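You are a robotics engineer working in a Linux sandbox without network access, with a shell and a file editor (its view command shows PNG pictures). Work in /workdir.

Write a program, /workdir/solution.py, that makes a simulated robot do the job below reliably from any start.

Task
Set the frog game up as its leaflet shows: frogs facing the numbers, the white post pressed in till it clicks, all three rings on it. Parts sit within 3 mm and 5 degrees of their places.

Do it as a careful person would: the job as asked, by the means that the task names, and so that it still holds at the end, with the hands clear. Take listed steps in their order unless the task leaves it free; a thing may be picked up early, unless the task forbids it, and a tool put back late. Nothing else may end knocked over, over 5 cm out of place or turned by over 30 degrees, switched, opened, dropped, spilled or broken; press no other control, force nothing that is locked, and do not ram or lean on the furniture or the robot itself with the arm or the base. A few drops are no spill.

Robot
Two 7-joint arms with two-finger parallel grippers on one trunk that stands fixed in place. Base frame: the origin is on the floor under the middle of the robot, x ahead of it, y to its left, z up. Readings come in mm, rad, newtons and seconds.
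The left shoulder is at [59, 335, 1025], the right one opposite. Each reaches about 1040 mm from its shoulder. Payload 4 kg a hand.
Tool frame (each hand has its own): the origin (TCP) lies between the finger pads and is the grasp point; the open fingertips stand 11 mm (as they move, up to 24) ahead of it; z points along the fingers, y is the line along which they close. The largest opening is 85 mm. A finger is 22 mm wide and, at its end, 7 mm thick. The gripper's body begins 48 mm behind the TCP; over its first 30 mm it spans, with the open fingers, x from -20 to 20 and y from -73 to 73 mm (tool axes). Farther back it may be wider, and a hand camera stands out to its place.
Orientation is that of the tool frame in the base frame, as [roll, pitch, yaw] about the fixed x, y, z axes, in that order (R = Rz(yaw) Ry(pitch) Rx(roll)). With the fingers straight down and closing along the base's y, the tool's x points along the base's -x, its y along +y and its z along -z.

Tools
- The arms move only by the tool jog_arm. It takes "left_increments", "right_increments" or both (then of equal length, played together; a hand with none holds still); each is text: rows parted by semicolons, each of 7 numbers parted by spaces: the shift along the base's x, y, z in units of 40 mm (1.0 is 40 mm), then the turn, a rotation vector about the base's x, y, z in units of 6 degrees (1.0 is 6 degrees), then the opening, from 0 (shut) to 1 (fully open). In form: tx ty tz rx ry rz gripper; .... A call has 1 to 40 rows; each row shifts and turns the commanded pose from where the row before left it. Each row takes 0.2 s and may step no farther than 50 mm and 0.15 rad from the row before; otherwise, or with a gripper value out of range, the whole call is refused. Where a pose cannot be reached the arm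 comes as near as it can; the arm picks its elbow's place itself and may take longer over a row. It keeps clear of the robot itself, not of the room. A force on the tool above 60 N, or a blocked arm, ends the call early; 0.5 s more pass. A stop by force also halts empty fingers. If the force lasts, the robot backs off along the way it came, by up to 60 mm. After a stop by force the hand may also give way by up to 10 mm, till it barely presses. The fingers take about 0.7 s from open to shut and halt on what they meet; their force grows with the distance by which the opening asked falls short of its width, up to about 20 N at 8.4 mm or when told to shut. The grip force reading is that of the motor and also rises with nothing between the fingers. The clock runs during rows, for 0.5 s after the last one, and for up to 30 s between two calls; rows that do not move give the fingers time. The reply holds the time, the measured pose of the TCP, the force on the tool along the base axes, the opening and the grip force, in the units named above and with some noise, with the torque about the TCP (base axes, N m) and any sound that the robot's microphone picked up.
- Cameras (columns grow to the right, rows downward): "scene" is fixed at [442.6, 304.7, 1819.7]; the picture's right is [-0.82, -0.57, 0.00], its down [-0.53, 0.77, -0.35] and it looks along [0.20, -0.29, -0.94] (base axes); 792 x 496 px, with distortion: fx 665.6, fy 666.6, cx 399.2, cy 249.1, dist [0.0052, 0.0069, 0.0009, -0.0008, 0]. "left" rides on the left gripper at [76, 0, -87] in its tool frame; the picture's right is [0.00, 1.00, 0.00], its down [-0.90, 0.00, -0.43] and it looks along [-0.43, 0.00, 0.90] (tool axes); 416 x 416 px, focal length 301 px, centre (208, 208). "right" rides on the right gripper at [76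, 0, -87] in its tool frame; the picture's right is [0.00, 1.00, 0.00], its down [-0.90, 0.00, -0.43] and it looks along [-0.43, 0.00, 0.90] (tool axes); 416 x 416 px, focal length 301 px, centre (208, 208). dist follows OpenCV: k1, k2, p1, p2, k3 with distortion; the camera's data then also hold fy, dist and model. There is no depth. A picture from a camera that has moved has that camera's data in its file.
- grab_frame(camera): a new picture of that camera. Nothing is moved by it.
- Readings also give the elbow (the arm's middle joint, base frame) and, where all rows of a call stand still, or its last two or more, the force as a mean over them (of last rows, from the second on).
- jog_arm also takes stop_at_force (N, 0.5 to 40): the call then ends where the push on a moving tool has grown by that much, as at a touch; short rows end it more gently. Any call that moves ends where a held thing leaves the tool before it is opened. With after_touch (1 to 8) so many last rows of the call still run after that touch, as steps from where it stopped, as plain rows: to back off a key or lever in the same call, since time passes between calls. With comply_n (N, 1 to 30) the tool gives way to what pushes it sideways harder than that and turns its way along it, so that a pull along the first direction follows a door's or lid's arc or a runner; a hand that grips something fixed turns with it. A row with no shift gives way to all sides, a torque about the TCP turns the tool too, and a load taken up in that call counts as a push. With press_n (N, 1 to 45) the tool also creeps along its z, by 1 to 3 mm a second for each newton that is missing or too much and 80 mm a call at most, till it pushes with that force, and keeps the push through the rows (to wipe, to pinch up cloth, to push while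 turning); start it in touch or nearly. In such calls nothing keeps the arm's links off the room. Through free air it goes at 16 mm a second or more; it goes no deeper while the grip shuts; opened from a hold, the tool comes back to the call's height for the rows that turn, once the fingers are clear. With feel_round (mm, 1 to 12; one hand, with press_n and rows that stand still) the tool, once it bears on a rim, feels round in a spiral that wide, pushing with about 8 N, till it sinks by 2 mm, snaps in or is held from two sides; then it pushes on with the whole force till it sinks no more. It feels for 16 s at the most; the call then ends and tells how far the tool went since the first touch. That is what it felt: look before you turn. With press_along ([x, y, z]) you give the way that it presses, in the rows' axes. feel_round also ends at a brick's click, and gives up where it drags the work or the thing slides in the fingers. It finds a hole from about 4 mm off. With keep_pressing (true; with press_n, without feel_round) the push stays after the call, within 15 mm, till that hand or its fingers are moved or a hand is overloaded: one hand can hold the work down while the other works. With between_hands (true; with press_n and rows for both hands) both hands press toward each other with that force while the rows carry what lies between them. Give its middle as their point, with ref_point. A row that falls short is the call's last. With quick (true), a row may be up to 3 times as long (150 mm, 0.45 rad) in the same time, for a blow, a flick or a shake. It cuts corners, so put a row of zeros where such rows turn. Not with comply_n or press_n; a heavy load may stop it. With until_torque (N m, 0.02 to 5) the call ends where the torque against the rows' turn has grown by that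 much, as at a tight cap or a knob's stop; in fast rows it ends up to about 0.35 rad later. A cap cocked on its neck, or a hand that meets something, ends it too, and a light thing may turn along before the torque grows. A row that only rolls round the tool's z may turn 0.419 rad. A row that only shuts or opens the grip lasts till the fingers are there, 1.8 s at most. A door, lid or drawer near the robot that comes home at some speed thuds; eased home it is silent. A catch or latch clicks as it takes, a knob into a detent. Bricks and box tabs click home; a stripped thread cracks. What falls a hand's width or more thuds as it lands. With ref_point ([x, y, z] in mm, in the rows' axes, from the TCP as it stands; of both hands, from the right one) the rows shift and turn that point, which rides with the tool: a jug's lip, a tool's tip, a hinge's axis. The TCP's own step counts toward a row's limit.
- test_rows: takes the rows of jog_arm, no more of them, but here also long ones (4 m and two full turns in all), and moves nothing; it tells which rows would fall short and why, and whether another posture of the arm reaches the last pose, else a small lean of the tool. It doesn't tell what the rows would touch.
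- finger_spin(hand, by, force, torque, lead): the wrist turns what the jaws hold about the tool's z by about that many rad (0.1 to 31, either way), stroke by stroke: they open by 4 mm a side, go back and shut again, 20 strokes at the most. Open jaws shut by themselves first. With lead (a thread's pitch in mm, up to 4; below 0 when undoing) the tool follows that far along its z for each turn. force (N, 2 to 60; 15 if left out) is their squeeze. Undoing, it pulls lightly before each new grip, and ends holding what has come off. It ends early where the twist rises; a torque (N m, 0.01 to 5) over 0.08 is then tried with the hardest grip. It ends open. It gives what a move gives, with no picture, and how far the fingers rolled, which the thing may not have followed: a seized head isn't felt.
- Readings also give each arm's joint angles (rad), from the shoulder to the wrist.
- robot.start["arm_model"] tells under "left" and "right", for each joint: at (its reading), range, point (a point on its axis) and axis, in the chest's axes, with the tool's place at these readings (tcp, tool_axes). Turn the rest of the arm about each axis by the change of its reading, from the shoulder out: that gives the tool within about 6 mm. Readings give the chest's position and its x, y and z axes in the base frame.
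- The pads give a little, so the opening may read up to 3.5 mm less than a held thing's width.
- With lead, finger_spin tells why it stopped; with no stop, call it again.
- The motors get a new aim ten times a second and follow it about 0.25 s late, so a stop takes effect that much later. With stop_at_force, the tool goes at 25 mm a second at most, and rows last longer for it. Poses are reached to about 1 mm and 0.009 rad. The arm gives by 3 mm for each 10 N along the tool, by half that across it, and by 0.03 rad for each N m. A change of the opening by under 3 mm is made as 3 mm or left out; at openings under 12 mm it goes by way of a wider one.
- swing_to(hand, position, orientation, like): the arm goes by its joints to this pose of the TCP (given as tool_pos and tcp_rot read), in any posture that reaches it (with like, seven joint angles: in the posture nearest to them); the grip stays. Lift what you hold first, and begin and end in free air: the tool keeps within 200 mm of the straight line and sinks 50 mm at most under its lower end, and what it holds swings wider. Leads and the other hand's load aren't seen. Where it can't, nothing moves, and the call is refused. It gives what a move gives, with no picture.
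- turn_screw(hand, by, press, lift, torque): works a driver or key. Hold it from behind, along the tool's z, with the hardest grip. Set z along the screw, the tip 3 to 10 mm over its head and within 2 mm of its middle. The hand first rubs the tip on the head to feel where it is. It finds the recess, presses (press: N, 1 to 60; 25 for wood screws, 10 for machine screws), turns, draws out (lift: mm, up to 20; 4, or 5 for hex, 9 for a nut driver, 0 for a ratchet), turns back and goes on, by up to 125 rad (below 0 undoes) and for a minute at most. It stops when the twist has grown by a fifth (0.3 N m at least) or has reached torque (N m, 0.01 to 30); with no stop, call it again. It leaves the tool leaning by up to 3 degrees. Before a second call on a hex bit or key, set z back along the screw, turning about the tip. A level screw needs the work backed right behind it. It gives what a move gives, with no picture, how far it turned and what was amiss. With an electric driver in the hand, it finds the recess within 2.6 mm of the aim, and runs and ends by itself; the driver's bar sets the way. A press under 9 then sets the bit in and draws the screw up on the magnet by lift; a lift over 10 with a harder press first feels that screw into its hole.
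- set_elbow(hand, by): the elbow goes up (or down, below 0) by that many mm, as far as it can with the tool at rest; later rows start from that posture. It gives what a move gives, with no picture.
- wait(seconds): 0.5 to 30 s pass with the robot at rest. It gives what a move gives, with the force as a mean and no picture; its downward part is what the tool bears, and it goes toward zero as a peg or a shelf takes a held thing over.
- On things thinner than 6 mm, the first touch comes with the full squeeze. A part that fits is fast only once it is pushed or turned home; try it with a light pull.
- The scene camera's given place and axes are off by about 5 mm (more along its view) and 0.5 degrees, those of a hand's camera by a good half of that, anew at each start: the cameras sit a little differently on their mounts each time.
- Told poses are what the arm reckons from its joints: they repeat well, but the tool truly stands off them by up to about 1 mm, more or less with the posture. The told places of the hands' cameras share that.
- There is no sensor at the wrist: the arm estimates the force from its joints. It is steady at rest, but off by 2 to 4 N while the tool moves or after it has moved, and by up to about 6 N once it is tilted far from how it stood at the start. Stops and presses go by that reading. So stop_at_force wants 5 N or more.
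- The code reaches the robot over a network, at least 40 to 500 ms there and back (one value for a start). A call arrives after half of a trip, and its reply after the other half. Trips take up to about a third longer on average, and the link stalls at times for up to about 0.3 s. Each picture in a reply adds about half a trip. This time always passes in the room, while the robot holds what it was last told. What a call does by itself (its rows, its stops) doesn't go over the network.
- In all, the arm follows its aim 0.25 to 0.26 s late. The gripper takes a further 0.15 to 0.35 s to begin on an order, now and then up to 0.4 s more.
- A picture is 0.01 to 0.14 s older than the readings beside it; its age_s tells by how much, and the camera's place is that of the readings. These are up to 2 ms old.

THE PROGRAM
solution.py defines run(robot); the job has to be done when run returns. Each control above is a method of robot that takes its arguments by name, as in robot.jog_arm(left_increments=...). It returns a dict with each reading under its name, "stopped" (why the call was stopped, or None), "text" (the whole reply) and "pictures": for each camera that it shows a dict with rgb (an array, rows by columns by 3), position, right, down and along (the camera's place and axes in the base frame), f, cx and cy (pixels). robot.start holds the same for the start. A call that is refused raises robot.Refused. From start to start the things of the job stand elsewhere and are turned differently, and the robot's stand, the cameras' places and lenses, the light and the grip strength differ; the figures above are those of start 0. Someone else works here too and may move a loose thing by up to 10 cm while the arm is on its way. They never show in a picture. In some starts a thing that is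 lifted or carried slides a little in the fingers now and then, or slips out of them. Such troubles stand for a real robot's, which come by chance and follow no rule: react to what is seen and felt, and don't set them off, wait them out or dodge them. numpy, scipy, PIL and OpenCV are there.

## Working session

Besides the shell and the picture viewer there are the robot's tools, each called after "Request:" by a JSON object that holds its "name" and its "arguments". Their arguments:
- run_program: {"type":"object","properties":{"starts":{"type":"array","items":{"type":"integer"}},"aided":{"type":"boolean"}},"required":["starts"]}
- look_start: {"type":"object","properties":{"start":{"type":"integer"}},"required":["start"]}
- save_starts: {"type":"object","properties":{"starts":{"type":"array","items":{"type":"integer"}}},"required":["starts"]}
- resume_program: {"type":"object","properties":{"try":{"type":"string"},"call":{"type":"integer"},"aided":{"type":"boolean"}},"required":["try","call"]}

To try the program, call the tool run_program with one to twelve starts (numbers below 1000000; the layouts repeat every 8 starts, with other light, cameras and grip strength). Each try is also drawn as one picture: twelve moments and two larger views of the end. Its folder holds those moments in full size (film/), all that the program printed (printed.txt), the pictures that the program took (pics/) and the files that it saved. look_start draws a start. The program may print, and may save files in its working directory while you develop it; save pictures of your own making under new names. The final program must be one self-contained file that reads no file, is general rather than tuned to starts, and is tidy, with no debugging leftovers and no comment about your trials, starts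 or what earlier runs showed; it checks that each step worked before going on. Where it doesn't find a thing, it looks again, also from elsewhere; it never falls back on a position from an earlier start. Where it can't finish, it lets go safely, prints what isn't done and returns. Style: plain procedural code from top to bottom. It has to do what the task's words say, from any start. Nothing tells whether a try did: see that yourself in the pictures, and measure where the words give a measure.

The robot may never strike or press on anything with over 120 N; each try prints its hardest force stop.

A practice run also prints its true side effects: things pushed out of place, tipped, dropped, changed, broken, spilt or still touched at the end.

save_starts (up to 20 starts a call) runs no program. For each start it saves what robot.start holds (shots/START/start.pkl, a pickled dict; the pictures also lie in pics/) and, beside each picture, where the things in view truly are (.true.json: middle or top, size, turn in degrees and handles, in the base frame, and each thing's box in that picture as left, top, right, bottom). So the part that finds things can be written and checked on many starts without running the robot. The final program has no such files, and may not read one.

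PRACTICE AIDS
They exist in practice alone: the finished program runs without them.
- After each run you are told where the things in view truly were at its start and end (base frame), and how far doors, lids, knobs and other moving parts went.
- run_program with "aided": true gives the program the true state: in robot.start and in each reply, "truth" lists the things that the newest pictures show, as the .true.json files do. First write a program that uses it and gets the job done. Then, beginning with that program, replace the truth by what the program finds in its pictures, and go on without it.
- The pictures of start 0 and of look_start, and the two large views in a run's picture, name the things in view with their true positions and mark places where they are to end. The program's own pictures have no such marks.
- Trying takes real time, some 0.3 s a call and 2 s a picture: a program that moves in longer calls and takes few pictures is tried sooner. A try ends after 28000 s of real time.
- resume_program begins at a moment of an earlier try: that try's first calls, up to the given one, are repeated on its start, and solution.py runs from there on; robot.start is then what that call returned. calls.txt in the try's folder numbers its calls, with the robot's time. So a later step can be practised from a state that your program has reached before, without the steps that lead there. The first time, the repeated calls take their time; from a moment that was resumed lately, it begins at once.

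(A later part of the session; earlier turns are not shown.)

Request:
{"name": "run_program", "arguments": {"starts": [19,25,23]}}

```text
start 19: the program ran to its end; ended at 1310 s after 311 calls; force stops 0; side effects: none; picture: runs/020_start19/film.png
truly, at the start (base frame, mm): frog game box middle [740.0, -11.0, 786.0], turned -95.0 degrees; red back board middle [722.0, -279.0, 804.0], turned -80.0 degrees; blue side board middle [667.0, -268.0, 791.0], turned -80.0 degrees; brass bridge middle [539.0, -203.0, 761.0], turned -115.0 degrees; blue side board middle [616.0, -277.0, 791.0], turned -80.0 degrees; brass bridge middle [542.0, -357.0, 761.0], turned -96.0 degrees; big brass frog middle [720.0, 248.0, 772.0], turned -52.0 degrees; small brass frog middle [783.0, 371.0, 763.0], turned -76.0 degrees; small brass frog middle [703.0, 155.0, 763.0], turned -112.0 degrees; paddle spinner middle [550.0, 237.0, 755.0], turned -79.0 degrees; throwing ring middle [678.0, 358.0, 744.0], turned -97.0 degrees; throwing ring middle [547.0, 172.0, 744.0], turned -84.0 degrees; throwing ring middle [581.0, 88.0, 744.0], turned -52.0 degrees; white ring post middle [645.0, -374.0, 775.0], turned -80.0 degrees; board holder middle [671.0, -288.0, 750.0], turned -80.0 degrees
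truly, at the end (base frame, mm): frog game box middle [696.0, -25.0, 786.0], turned -110.0 degrees; red back board middle [722.0, -279.0, 804.0], turned -80.0 degrees; blue side board middle [667.0, -268.0, 791.0], turned -80.0 degrees; brass bridge middle [539.0, -203.0, 761.0], turned -115.0 degrees; blue side board middle [616.0, -277.0, 791.0], turned -80.0 degrees; brass bridge middle [540.0, -356.0, 748.0], turned -6.0 degrees; big brass frog middle [692.0, 249.0, 758.0], turned -4.0 degrees; small brass frog middle [723.0, -97.0, 827.0], turned -110.0 degrees; small brass frog middle [763.0, 12.0, 827.0], turned -110.0 degrees; paddle spinner middle [550.0, 237.0, 755.0], turned -79.0 degrees; throwing ring middle [678.0, 358.0, 744.0], turned -97.0 degrees; throwing ring middle [547.0, 172.0, 744.0], turned -84.0 degrees; throwing ring middle [581.0, 88.0, 744.0], turned -52.0 degrees; white ring post middle [544.0, -269.0, 745.0], turned -171.0 degrees; brass roof knob middle [640.0, -540.0, 752.0], turned -90.0 degrees; board holder middle [671.0, -288.0, 750.0], turned -80.0 degrees
Trouble: the left hand did not get through (None). #43
Trouble: no grip brings a big frog to its seat. #195
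Trouble: no grip brings a big frog to its seat. #211
Trouble: no grip brings a big frog to its seat. #227
Trouble: no grip brings a big frog to its seat. #243
Trouble: no grip brings a big frog to its seat. #259
Trouble: no grip brings a big frog to its seat. #275
Trouble: no grip brings a big frog to its seat. #291
Trouble: no grip brings a big frog to its seat. #307
Not set up: big frog, spinner, bridge, bridge, red board, blue board, blue board, post, ring, ring, ring, the post's click #311

start 25: the program ran to its end; ended at 1070 s after 276 calls; force stops 0; side effects: none; picture: runs/020_start25/film.png
truly, at the start (base frame, mm): frog game box middle [719.0, -15.0, 786.0], turned -69.0 degrees; red back board middle [745.0, -269.0, 804.0], turned -69.0 degrees; blue side board middle [690.0, -269.0, 791.0], turned -69.0 degrees; brass bridge middle [547.0, -154.0, 761.0], turned -99.0 degrees; blue side board middle [641.0, -288.0, 791.0], turned -69.0 degrees; brass bridge middle [545.0, -353.0, 761.0], turned -74.0 degrees; big brass frog middle [782.0, 205.0, 772.0], turned -90.0 degrees; small brass frog middle [764.0, 274.0, 763.0], turned -80.0 degrees; small brass frog middle [711.0, 158.0, 763.0], turned -99.0 degrees; paddle spinner middle [632.0, 358.0, 755.0], turned -100.0 degrees; throwing ring middle [710.0, 297.0, 744.0], turned -72.0 degrees; throwing ring middle [638.0, 274.0, 744.0], turned -128.0 degrees; throwing ring middle [563.0, 193.0, 744.0], turned -76.0 degrees; white ring post middle [688.0, -377.0, 775.0], turned -69.0 degrees; board holder middle [697.0, -288.0, 750.0], turned -69.0 degrees
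truly, at the end (base frame, mm): frog game box middle [686.0, -2.0, 786.0], turned -79.0 degrees; red back board middle [745.0, -269.0, 804.0], turned -69.0 degrees; blue side board middle [690.0, -269.0, 791.0], turned -69.0 degrees; brass bridge middle [535.0, -147.0, 761.0], turned 81.0 degrees; blue side board middle [641.0, -288.0, 791.0], turned -69.0 degrees; brass bridge middle [545.0, -353.0, 761.0], turned -74.0 degrees; big brass frog middle [782.0, 205.0, 772.0], turned -90.0 degrees; small brass frog middle [747.0, -49.0, 827.0], turned -79.0 degrees; small brass frog middle [694.0, 194.0, 753.0], turned -8.0 degrees; paddle spinner middle [618.0, 345.0, 755.0], turned -149.0 degrees; throwing ring middle [710.0, 297.0, 744.0], turned -72.0 degrees; throwing ring middle [638.0, 274.0, 744.0], turned -128.0 degrees; throwing ring middle [576.0, 196.0, 744.0], turned -83.0 degrees; white ring post middle [688.0, -377.0, 775.0], turned -69.0 degrees; brass roof knob middle [640.0, -540.0, 752.0], turned -90.0 degrees; board holder middle [697.0, -288.0, 750.0], turned -69.0 degrees
Trouble: the fingers missed the ring 1. #73
Trouble: no grip brings a small frog to its seat. #159
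Trouble: no grip brings a small frog to its seat. #175
Trouble: no grip brings a small frog to its seat. #191
Trouble: no grip brings a small frog to its seat. #207
Trouble: no grip brings a small frog to its seat. #223
Trouble: no grip brings a small frog to its seat. #239
Trouble: no grip brings a small frog to its seat. #256
Trouble: no grip brings a small frog to its seat. #273
Not set up: small frog, big frog, spinner, bridge, bridge, red board, blue board, blue board, post, ring, ring, ring, the post's click #276

start 23: the program ran to its end; ended at 2527 s after 860 calls; force stops 0; side effects: farol knob was pushed out of place; picture: runs/020_start23/film.png
truly, at the start (base frame, mm): frog game box middle [768.0, -8.0, 786.0], turned -91.0 degrees; red back board middle [768.0, -321.0, 804.0], turned -80.0 degrees; blue side board middle [713.0, -310.0, 791.0], turned -80.0 degrees; brass bridge middle [573.0, -211.0, 761.0], turned -121.0 degrees; blue side board middle [662.0, -319.0, 791.0], turned -80.0 degrees; brass bridge middle [547.0, -382.0, 761.0], turned -67.0 degrees; big brass frog middle [779.0, 273.0, 772.0], turned -78.0 degrees; small brass frog middle [716.0, 391.0, 763.0], turned -85.0 degrees; small brass frog middle [613.0, 47.0, 763.0], turned -62.0 degrees; paddle spinner middle [636.0, 202.0, 755.0], turned -70.0 degrees; throwing ring middle [652.0, 382.0, 744.0], turned -76.0 degrees; throwing ring middle [697.0, 245.0, 744.0], turned -55.0 degrees; throwing ring middle [555.0, 191.0, 744.0], turned -66.0 degrees; white ring post middle [691.0, -416.0, 775.0], turned -80.0 degrees
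truly, at the end (base frame, mm): frog game box middle [752.0, -15.0, 786.0], turned -111.0 degrees; red back board middle [837.0, -49.0, 852.0], turned -111.0 degrees; blue side board middle [803.0, 72.0, 839.0], turned -21.0 degrees; brass bridge middle [711.0, -65.0, 816.0], turned -111.0 degrees; blue side board middle [731.0, -114.0, 839.0], turned -21.0 degrees; brass bridge middle [755.0, 49.0, 816.0], turned 69.0 degrees; big brass frog middle [795.0, -32.0, 836.0], turned -111.0 degrees; small brass frog middle [778.0, -88.0, 827.0], turned -111.0 degrees; small brass frog middle [820.0, 21.0, 827.0], turned -111.0 degrees; paddle spinner middle [733.0, -8.0, 824.0], turned -111.0 degrees; throwing ring middle [652.0, 382.0, 744.0], turned -76.0 degrees; throwing ring middle [648.0, -74.0, 808.0], turned -56.0 degrees; throwing ring middle [647.0, -73.0, 817.0], turned -67.0 degrees; white ring post middle [647.0, -73.0, 822.0], turned 10.0 degrees; brass roof knob middle [685.0, 315.0, 752.0], turned 40.0 degrees; board holder middle [717.0, -330.0, 750.0], turned -80.0 degrees
Trouble: the box is not where it was. #128
Trouble: the small frog 1 slipped out of the fingers. #140
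Trouble: no loose bridge is to be seen. #401
Trouble: the post has left its seat. #610
Trouble: the ring 2 did not go into its seat. #723
Trouble: the ring 2 did not go into its seat. #749
Trouble: the ring 2 did not go into its seat. #825
Trouble: the ring 2 did not go into its seat. #850
Not set up: ring #860
```

```bash
cd /workdir; for s in 19 25; do echo "=== $s"; grep -E "MESS|identify|^==|Trouble|odd" runs/020_start$s/log.txt | cut -c1-170 | uniq | head -24; done; echo === 23;  grep -E "MESS|identify|^==|Trouble|odd|forget|NOT" runs/020_start23/log.txt | cut -c1-150
```

```text
=== 19
  #18 odd posture left [  91.   66.   58.   87.   20.   32. -106.] [550.  65. -62.] 210
  #28 odd posture right [-36.  91. -92.  68.  40.  55.  40.] [607.  68.  36.] 284
MESS small frog 1 (0, -100, 0) inf 
MESS small frog 2 (80, 0, 0) 6.052010293911819 (781.6 379.6 766.8 | -30.2 0.0 80.0)
Trouble: the left hand did not get through (None).
MESS big frog (0, 90, 0) 4.832949653643549 (684.9 192.6 778.7 | 3.8 90.0 -79.4)
  #46 odd posture left [ 52.  61.  57.  87. -27.  28. -41.] [547.  43. -45.] 210
MESS bridge 1 (0, 80, 0) 3.6586465211657107 (543.8 -338.1 760.0 | -95.8 80.0 -0.0)
MESS post (0, 70, 0) 10.738205309943975 (534.7 -295.9 756.5 | 100.2 70.0 0.0)
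  #68 odd posture right [-52.  58. -56. 124. -24. -34.  68.] [353.  35.  23.] 215
  #98 odd posture left [-62.  80. -67.  86.   8.  41.  66.] [535.  66.  52.] 252
  #104 identify big frog [691. 239. 772.] -> (693.7 222.4 777.7 | -109.7 47.6 159.8) tilt 129 score 0.73 
  #108 odd posture right [ 81.  73.  71. 106. -20.  46. -77.] [463.  68. -92.] 312
  #113 identify bridge 1 [ 521. -359.  761.] -> (542.0 -336.9 748.3 | -161.2 89.6 -65.0) tilt 90 score 0.67 
  #116 odd posture right [ 89.  76.  68. 105. -13.  43. -52.] [469.  70. -57.] 303
  #121 identify post [ 543. -272.  768.] -> no 0.79
  #124 odd posture right [ 90.  78.  70. 105. -17.  44. -49.] [469.  70. -57.] 314
  #129 identify post [ 542. -272.  768.] -> (540.1 -242.2 745.0 | 98.6 -86.2 0.0) tilt 86 score 0.68 
== small frog 2 left cost 0.3 w30 lean 25>25  t 656.0 call 141
== small frog 1 left cost 0.7 w30 lean 15>15  t 718.3 call 167
Trouble: no grip brings a big frog to its seat.
=== 25
  #20 odd posture left [-35.  94. -95.  74.  48.  52.  33.] [585.  64.  36.] 314
  #29 odd posture right [-34.  69. -73.  82.  30.  39.  14.] [555.  51.  18.] 235
MESS small frog 1 (0, 90, 0) 6.209296932306972 (685.1 157.2 769.4 | 148.6 90.0 68.8)
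MESS big frog (-80, 0, 0) inf 
MESS bridge 2 (110, 0, 0) 5.147078203479534 (527.0 -199.6 785.9 | 171.3 -0.0 110.0)
  #46 odd posture right [-52.  86. -72. 103.  19.  30.  83.] [461.  64.  83.] 320
MESS spinner (45, 0, 0) 1.6595829994885432 (632.1 356.8 774.5 | 124.9 -0.0 45.0)
MESS ring 1 (0, 90, 0) 5.737752761081071 (573.2 86.9 766.4 | -8.8 90.0 -144.6)
Trouble: the fingers missed the ring 1.
  #90 odd posture left [-54.  91. -74.  80.  22.  45.  76.] [559.  67.  67.] 279
  #96 identify small frog 1 [693. 187. 763.] -> (694.7 175.9 767.3 | -113.4 46.9 160.3) tilt 130 score 0.64 
  #99 odd posture left [-75.  82. -67.  93.  16.  39.  48.] [500.  62.  45.] 278
  #103 odd posture left [ 66.  67.  48. 103.  26.  32. -81.] [478.  66. -42.] 216
  #104 identify spinner [632. 353. 755.] -> (617.9 344.2 754.9 | 121.0 0.0 0.0) tilt 0 score 0.53 
  #110 odd posture right [-58.  89. -85.  99.  45.  53.  56.] [478.  61.  85.] 354
  #111 identify bridge 2 [ 535. -148.  761.] -> (535.4 -146.3 781.9 | 171.1 -0.1 -172.0) tilt 172 score 0.62 
  #118 identify ring 1 [576. 195. 745.] -> (575.6 194.8 739.1 | -50.3 -0.0 -0.0) tilt 0 score 0.62 
== small frog 2 left cost 0.9 w30 lean 30>30  t 550.9 call 132
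Trouble: no grip brings a small frog to its seat.
=== 23
  #19 odd posture left [-30.  85. -78.  61.  21.  52.  51.] [632.  68.  31.] 221
  #28 odd posture right [-35.  85. -84.  71.  36.  46.  20.] [596.  60.  15.] 267
MESS big frog (0, -110, 0) inf 
MESS small frog 2 (0, 125, 0) inf 
MESS bridge 1 (0, -70, 0) 3.24847344067956 (554.5 -363.4 759.5 | 68.3 -70.0 0.0)
  #41 odd posture right [-71.  82. -58.  94.   4.  43. 106.] [501.  66.  95.] 249
MESS bridge 2 (85, 0, 0) 4.775153858306085 (575.2 -200.4 778.4 | -165.7 -0.0 85.0)
MESS post (0, -70, 0) 7.17949508185642 (525.7 -289.0 756.4 | 99.5 -70.0 -0.0)
  #66 forget bridge 1 (554.1 -363.4 747.6 | 68.8 -69.9 -0.6)
  #66 forget bridge 2 (573.4 -201.3 766.4 | -166.0 0.0 85.0)
  #66 forget post (526.7 -289.7 744.3 | 98.8 -69.9 0.5)
  #86 odd posture right [-84.  73. -64. 102.  12.  39.  83.] [461.  60.  84.] 266
  #87 identify bridge 1 [ 565. -387.  761.] -> (554.9 -365.8 748.1 | 27.5 -89.8 39.9) tilt 90 score 0.71 
  #94 odd posture right [-57.  72. -64. 100.  12.  37.  95.] [471.  58.  94.] 255
  #95 identify bridge 2 [ 563. -166.  761.] -> (561.9 -152.6 781.9 | 13.1 -0.5 -172.7) tilt 173 score 0.66 
  #99 odd posture right [  77.   66.   46.  105.   20.   45. -103.] [466.  73. -78.] 206
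  #102 identify post [ 526. -321.  768.] -> (532.2 -348.9 745.0 | -81.1 -88.7 0.0) tilt 89 score 0.77 
== small frog 1 left cost 0.5 w30 lean 30>30  t 468.6 call 116
Trouble: the box is not where it was.
  #138 forget box (733.9 -37.7 804.0 | -21.3 0.0 0.0)
  #140 forget small frog 1 (564.6 323.2 957.7 | -3.7 8.9 -0.5)
Trouble: the small frog 1 slipped out of the fingers.
  #162 odd posture left [ 80.  71.  55. 105.   9.  43. -91.] [470.  72. -75.] 248
  #163 identify small frog 1 [542. 334. 763.] -> (559.7 334.8 758.8 | -84.3 -3.8 100.5) tilt 100 score 0.67 
== small frog 2 left cost 1.0 w30 lean 30>30  t 623.7 call 163
== small frog 1 left cost 6.5 w34 lean 15>25 STOPOVER (550.1 55.5 755.1 | -60.0 0.0 90.0) t 687.3 call 189
  #209 forget small frog 1 (550.8 55.0 755.1 | -60.2 0.1 89.4)
  #213 odd posture left [-44.  87. -81.  95.  41.  48.  72.] [499.  60.  93.] 330
  #218 identify small frog 1 [531.  46. 763.] -> (546.9 53.8 759.0 | -60.0 -2.8 101.0) tilt 101 score 0.73 
== small frog 1 left cost 10.6 w34 lean 41>60 STOPOVER (730.8 360.5 740.0 | 30.0 0.0 0.0) t 779.4 call 218
== small frog 1 left cost 0.8 w30 lean 30>30  t 863.8 call 240
  #251 odd posture right [-35.  85. -56.  80. -56.  32. 151.] [560.  70.  60.] 213
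== big frog left cost 2.9 w46 lean 30>30  t 933.5 call 270
== spinner left cost 2.0 w56 lean 20>20  t 982.5 call 296
== bridge 1 right cost 8.7 w53 lean 45>45 STOPOVER (610.0 45.0 740.0 | 150.0 0.0 0.0) t 1032.4 call 322
  #333 odd posture right [ 84.  79.  70.  73. -32.  49. -66.] [607.  60. -63.] 236
== bridge 1 right cost 0.9 w16 lean 30>30  t 1097.1 call 344
  #355 odd posture left [ 89.  83.  44. 107. -85. -47. -38.] [458.  91. -91.] 238
== bridge 2 right cost 6.9 w16 lean 33>50 STOPOVER (650.0 203.9 766.5 | 0.0 0.0 -90.0) t 1156.7 call 372
  #392 forget bridge 2 (649.8 204.4 765.8 | 0.4 0.1 -89.6)
  #398 odd posture left [ 85.  84.  81.  85. -38.  46.  -5.] [556.  64. -11.] 311
  #399 identify bridge 2 [693. 123. 761.] -> no 0.54
Trouble: no loose bridge is to be seen.
  #420 odd posture left [-64.  90. -73.  86.  21.  47.  79.] [535.  69.  76.] 292
  #425 identify bridge 2 [642. 234. 761.] -> (643.2 204.0 766.8 | -176.2 -0.2 90.6) tilt 91 score 0.76 
== bridge 2 left cost 7.9 w16 lean 46>45 STOPOVER (530.0 0.0 740.0 | 150.0 0.0 0.0) t 1334.8 call 425
  #426 odd posture left [-42.  79. -72.  75.  28.  58.  76.] [582.  65.  80.] 237
== bridge 2 right cost 0.3 w16 lean 15>15  t 1409.6 call 449
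== red board right cost 8.1 w8 lean 30>30 STOPOVER (610.0 -360.0 740.0 | 0.0 0.0 0.0) t 1474.6 call 477
== red board right cost 2.1 w8 lean 50>50  t 1538.2 call 499
== blue board 1 right cost 2.6 w8 lean 55>55  t 1597.3 call 526
== blue board 2 right cost 0.6 w8 lean 25>25  t 1660.9 call 555
== post right cost 4.3 w10 lean 44>45  t 1710.4 call 581
  NOT SITTING post 0.13 #610
  #610 forget post (647.5 -73.5 793.6 | 143.7 -0.0 -0.1)
Trouble: the post has left its seat.
  #632 odd posture right [-40.  87. -82.  84.  43.  50.  83.] [546.  59.  97.] 301
  NOT SITTING post -0.03 #633
  #633 identify post [618. -65. 768.] -> no 0.22
  #640 odd posture right [-49.  80. -72.  96.  31.  36.  75.] [493.  55.  85.] 291
  #641 identify post [ 604. -108.  768.] -> (634.0 -108.6 745.0 | 2.4 -88.8 0.0) tilt 89 score 0.76 
== post left cost 5.9 w10 lean 39>50  t 1893.4 call 641
== ring 1 left cost 0.1 w28 lean 25>25  t 1990.9 call 676
== ring 2 right cost 0.2 w28 lean 15>15  t 2050.0 call 701
Trouble: the ring 2 did not go into its seat.
Trouble: the ring 2 did not go into its seat.
  #758 forget ring 2 (529.6 134.6 738.2 | 44.8 -0.1 -0.1)
  #780 identify ring 2 [533. 139. 744.] -> (531.6 138.5 745.6 | 122.0 -24.9 0.0) tilt 25 score 0.48 
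== ring 3 left cost 0.3 w28 lean 15>15  t 2287.2 call 780
== ring 2 left cost 1.4 w28 lean 15>10  t 2346.8 call 804
Trouble: the ring 2 did not go into its seat.
Trouble: the ring 2 did not go into its seat.
  #859 forget ring 2 (689.8 315.1 749.6 | 180.0 -0.1 0.2)
```

```bash
cd /workdir && wc -l src/* && cat src/00* src/10* src/20*
```

```text
   17 src/00_head.py
  125 src/10_geometry.py
  189 src/20_parts.py
  273 src/30_arms.py
  330 src/40_vision.py
  348 src/50_find.py
  227 src/60_plan.py
  199 src/70_handle.py
   95 src/80_run.py
 1803 total
"""Sets up the frog game in the order of its leaflet.

Lengths are in mm, angles in degrees, and poses are 4 x 4 matrices in the robot's base frame.
All that is known about the scene is kept in the dict `job`. A step that has not worked raises
RuntimeError, upon which the hands are cleared and the step is begun anew.
"""

from functools import lru_cache
from itertools import product

import cv2
import numpy as np
from numpy.linalg import inv, norm
from scipy.ndimage import maximum_filter1d
from scipy.spatial import ConvexHull
from scipy.spatial.transform import Rotation

# ---------------------------------------------------------------- poses and solids

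UP = np.array([0.0, 0.0, 1.0])


def frame(at=(0, 0, 0), yaw=0, pitch=0, roll=0):
    pose = np.eye(4)
    pose[:3, :3] = Rotation.from_euler("ZYX", [yaw, pitch, roll], degrees=True).as_matrix()
    pose[:3, 3] = at
    return pose


def apply(pose, points):
    return np.asarray(points) @ pose[:3, :3].T + pose[:3, 3]


def shifted(poses, by):
    """One or several poses, moved along the base's axes."""
    moved = np.array(poses)
    moved[..., :3, 3] += by
    return moved


def raised(poses, height):
    return shifted(poses, UP * height)


def nudged(pose, change):
    """The pose after a shift and a turn (a rotation vector) in its own axes."""
    step = shifted(np.eye(4), change[:3])
    step[:3, :3] = Rotation.from_rotvec(change[3:], degrees=True).as_matrix()
    return pose @ step


def difference(first, second):
    """The shift and turn, in the first pose's axes, that lead to the second."""
    step = inv(first) @ second
    return np.r_[step[:3, 3], Rotation.from_matrix(step[:3, :3]).as_rotvec(degrees=True)]


def close(first, second, distance, angle):
    change = difference(first, second)
    return norm(change[:3]) <= distance and norm(change[3:]) <= angle


def heading(pose):
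    return np.degrees(np.arctan2(pose[1, 0], pose[0, 0]))


def tilt_of(pose):
    return angle_between(pose[:3, 2], UP)


def bearing(azimuth, tilt):
    """The direction that leans by the tilt off the vertical, toward the azimuth."""
    return frame(yaw=azimuth, pitch=tilt)[:3, 2]


def unit(vectors):
    return vectors / (norm(vectors, axis=-1, keepdims=True) + 1e-9)


def dot(first, second):
    return np.sum(first * second, axis=-1)


def angle_between(first, second):
    return np.degrees(np.arccos(np.clip(dot(unit(first), unit(second)), -1, 1)))


def ramp(value, none, full):
    return np.clip((value - none) / (full - none), 0, 1)


def circle(count, start=0.0):
    angles = np.radians(start + np.arange(count) * 360 / count)
    return np.c_[np.cos(angles), np.sin(angles)]


def solid(points):
    """A convex body: its corners and its face planes."""
    points = np.array(points, float)
    hull = ConvexHull(points)
    return points[hull.vertices], np.unique(hull.equations.round(5), axis=0)


def placed(pose, solids):
    back = inv(pose)
    return [(apply(pose, corners), planes @ back) for corners, planes in solids]


def block(xs, ys, zs):
    return solid(list(product(xs, ys, zs)))


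def plate(profile, xs):
    """A (y, z) profile drawn out along x."""
    return solid([(x, y, z) for x in xs for y, z in profile])


def turned(profile, directions):
    """A (radius, z) profile turned about z."""
    return solid([(r * c, r * s, z) for r, z in profile for c, s in directions])


def egg(centre, radii, pitch=0):
    """An ellipsoid with fine corners for its outline and few planes for speed."""
    fine, rough = (turned(circle(count, 90), circle(count))[0] for count in (24, 8))
    pose = frame(centre, pitch=pitch)
    return apply(pose, fine * radii), solid(apply(pose, rough * radii * 1.08))[1]


def skin(solids, step):
    """Points about a step apart all over the solids."""
    points = []
    for corners, _ in solids:
        triangles = corners[ConvexHull(corners).simplices]
        count = int(norm(triangles - np.roll(triangles, 1, axis=1), axis=-1).max() / step) + 1
        shares = [(i, j, count - i - j) for i in range(count + 1) for j in range(count + 1 - i)]
        spread = (np.array(shares) / count @ triangles).reshape(-1, 3)
        _, firsts = np.unique(np.round(spread / step), axis=0, return_index=True)
        points += [spread[firsts]] + ([corners] if len(corners) < 30 else [])
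    return np.vstack(points)


# ---------------------------------------------------------------- the game's parts
# The box's frame lies in the middle of its top, x away from the numbers. A part's frame lies
# in the middle of its underside; the spinner's lies in the middle of its axle.

BOX_HEIGHT, HOLDER_HEIGHT = 64, 20
POST_HOLE = (-78, -92)
POST_IN_HOLDER = (-40, -80, 0)
HOLES = [(-68, 0), (-68, 48), (-68, -48), (-22, 0), (-22, 61), (-22, -61)]
PEGS = [(46, 0), (50, 58), (50, -58)]
SLOTS = [((90, 0), (4.25, 85.35))]
SLOTS += [((15, y), (60.3, 4.25)) for y in (100, -100)]
SLOTS += [((-22, y), (8.3, 3.3)) for y in (84.5, 37.5, -37.5, -84.5)]


def box_solids():
    solids = [block((-100, 100), (-110, 110), (-BOX_HEIGHT, 0))]
    solids += [block((x - 4, x + 4), (y - 4, y + 4), (0, 8.5)) for x, y in PEGS]
    return solids + [block((-30, -14), (y - 3, y + 3), (0, 28)) for y in (23, -23)]


def box_rims():
    """Points on the edges of the box's green top, and the directions off the green."""
    points, outward = [], []
    for centre, radius, count in [(hole, 15.3, 24) for hole in HOLES] + [(POST_HOLE, 5.1, 12)]:
        points += list(centre + radius * circle(count))
        outward += list(-circle(count))
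    for centre, half, way in [(*slot, -1) for slot in SLOTS] + [((0, 0), (100, 110), 1)]:
        for normal in circle(4).round():
            along = normal[::-1] * half
            for share in np.linspace(-1, 1, int(norm(along) / 3) + 4)[1:-1]:
                points.append(centre + normal * half + share * along)
                outward.append(way * normal)
    return np.pad(points, ((0, 0), (0, 1))), np.pad(outward, ((0, 0), (0, 1)))


def frog_solids(size):
    """A frog that faces -x, on its base."""
    eggs = [((4.2, 0, 18.4), (24.4, 18.4, 14.3), 29), ((-15.4, 0, 25), (14.3, 18.1, 5.9), -7),
            ((-10.5, 0, 40), (15.8, 18.2, 6.6), 37.5)]
    for side in (1, -1):
        eggs += [((10.5, 17.9 * side, 10.2), (14, 5.4, 7.8), 0),
                 ((-9.7, 10.4 * side, 47.7), (5.1, 5.1, 5.1), 0),
                 ((-14, 14.2 * side, 12.4), (4.2, 4.2, 12), 4),
                 ((-18.6, 14.3 * side, 1.4), (7.6, 5.8, 3), 0)]
    base = block((-26.3 * size, 26.3 * size), (-23 * size, 23 * size), (0, 11))
    return [base] + [egg(size * np.array(centre) + 11 * UP, size * np.array(radii), pitch)
                     for centre, radii, pitch in eggs]


def spinner_solids():
    """Two red discs, the paddles between them and the axle."""
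    pieces = [(16, -17, -14), (16, 14, 17), (13, -14, 14), (2.3, -28, 28)]
    return placed(frame(roll=90), [turned([(radius, start), (radius, end)], circle(8, 22.5))
                                   for radius, start, end in pieces])


def bridge_solids():
    outer = [(26.5, 0), (26.5, 23.5), (24.7, 31.2), (18.6, 37.1), (10.2, 40.6), (0, 42.2)]
    inner = [(20.5, 0), (20.5, 23), (19.5, 28.7), (14.6, 32.7), (7.9, 35.1), (0, 36)]
    return [plate(np.array(outer[i:i + 2] + inner[i:i + 2]) * (side, 1), (-8, 8))
            for i in range(5) for side in (1, -1)]


def ring_solids():
    profile = [(8, 0), (13.3, 0), (14.3, 1), (14.3, 8), (13.3, 9), (8, 9), (7, 8), (7, 1)]
    around = np.tile(circle(32), (2, 1))
    return [turned(profile, around[i:i + 5]) for i in range(0, 32, 4)]


RED_PROFILE = [(85, 0), (85, 98), (50, 118), (-50, 118), (-85, 98), (-85, 0)]
BLUE_PROFILE = [(60, 0), (60, 46), (-40, 92), (-60, 92), (-60, 0)]
POST_PROFILE = [(4.2, 0), (5, 1), (5, 54), (3.5, 56)]
ALL_ROUND = tuple(range(0, 360, 15))

# match:   the least score with which near pictures show the part
# rest:    how high its frame is when it stands; sunk: how deep it stands in the holder
# twins:   turns about z that leave it looking the same
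# sides:   turns about z at which the fingers close on it when it stands, and its width there
# holds:   spots where the pads may lie, and how high these are over what it stands on
# across:  a second such turn and width, for when it has fallen over
# pivot:   by about how much it may turn between the pads
# entry:   how far it goes down from first meeting the box to its seat
KINDS = {
    "box": dict(
        solids=box_solids(), colour="green", count=1, match=0.5, rest=BOX_HEIGHT, twins=(0,)),
    "holder": dict(solids=[block((-68, 68), (-100, 100), (0, HOLDER_HEIGHT))]),
    "red board": dict(
        solids=[plate(RED_PROFILE, (-4, 4))], colour="red", count=1, match=0.55, rest=0, sunk=15,
        twins=(0,), sides=(90, 270), width=8, pivot=3, entry=11,
        holds=[((0, y, min(104, 130 - 0.6 * abs(y))), 60) for y in range(-60, 61, 15)]),
    "blue board": dict(
        solids=[plate(BLUE_PROFILE, (-4, 4))], colour="blue", count=2, match=0.55, rest=0, sunk=15,
        twins=(0,), sides=(90, 270), width=8, pivot=3, entry=11,
        holds=[((0, y, 58 - 0.46 * y), 30) for y in range(-30, 31, 15)]),
    "big frog": dict(
        solids=frog_solids(1), colour="brass", count=1, match=0.52, rest=0,
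        twins=(0,), sides=(180, 0), width=46, across=(90, 52.6), pivot=3, entry=9,
        holds=[((x, 0, 8), 8) for x in (1, -6, -13)]),
    "small frog": dict(
        solids=frog_solids(0.65), colour="brass", count=2, match=0.52, rest=0,
        twins=(0,), sides=(180, 0), width=30, across=(90, 34.2), pivot=3, entry=9,
        holds=[((x, 0, 7.5), 7.5) for x in (1, -4, -9)]),
    "spinner": dict(
        solids=spinner_solids(), colour="red", count=1, match=0.36, rest=14.8,
        twins=(0, 180), sides=(0, 180), width=56, across=(90, 29.6), pivot=0.01, entry=10,
        holds=[((0, 0, 0), 14)]),
    "bridge": dict(
        solids=bridge_solids(), colour="brass", count=2, match=0.46, rest=0,
        twins=(0, 180), sides=(90, 270), width=16, across=(0, 53), pivot=3, entry=10,
        holds=[((0, 0, 38), 24)]),
    "ring": dict(
        solids=ring_solids(), colour="brass", count=3, match=0.5, rest=0,
        twins=ALL_ROUND, sides=ALL_ROUND, width=28.6, pivot=0.6, entry=45,
        holds=[((0, 0, 4.5), 4.5)]),
    "post": dict(
        solids=[turned(POST_PROFILE, circle(24))], colour="white", count=1, match=0.34, rest=0,
        sunk=13, twins=ALL_ROUND, sides=ALL_ROUND, width=10, pivot=3, entry=11,
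        holds=[((0, 0, 44), 26)]),
}
RIMS = box_rims()

# The leaflet's steps: each kind of part with its seat in the box's frame.
STEPS = [
    ("small frog", frame((*PEGS[2], 0))),
    ("small frog", frame((*PEGS[1], 0))),
    ("big frog", frame((*PEGS[0], 0))),
    ("spinner", frame((-22, 0, 20))),
    ("bridge", frame((-22, 61, -9.5))),
    ("bridge", frame((-22, -61, -9.5))),
    ("red board", frame((90, 0, -11))),
    ("blue board", frame((15, 100, -11), 90)),
    ("blue board", frame((15, -100, -11), 90)),
    ("post", frame((*POST_HOLE, -10.5))),
    ("ring", frame((*POST_HOLE, 0))),
    ("ring", frame((*POST_HOLE, 9))),
    ("ring", frame((*POST_HOLE, 18))),
]


def kind_of(name):
    return name.rstrip(" 123")


def facts(name):
    return KINDS[kind_of(name)]


def names_of(kind):
    count = KINDS[kind]["count"]
    return [kind] if count == 1 else [f"{kind} {i + 1}" for i in range(count)]


@lru_cache(None)
def corners_of(name):
    return np.vstack([corners for corners, _ in facts(name)["solids"]])


def size_of(name):
    """The middle of a thing in its own frame, and its radius about that."""
    corners = corners_of(name)
    middle = (corners.min(0) + corners.max(0)) / 2
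    return middle, norm(corners - middle, axis=1).max()


def solids_of(job, names):
    return [body for name in names for body in placed(job["poses"][name], facts(name)["solids"])]


def put_at(job, name, pose):
    """Notes where a thing is. Seated parts go with the box."""
    job["poses"][name] = pose
    if name == "box":
        for part, seat in job["seated"].items():
            job["poses"][part] = pose @ seat


def forget(job, name):
    """Strikes a thing from the notes. Seated parts come back when the box is found again."""
    job["seated"].pop(name, None)
    job["last seen"][name] = job["poses"][name]
    for gone in [name, *job["seated"]] if name == "box" else [name]:
        del job["poses"][gone]


def open_steps(job):
    return [(kind, seat) for kind, seat in STEPS
            if not any(close(seat, taken, 1, 360) for taken in job["seated"].values())]
```

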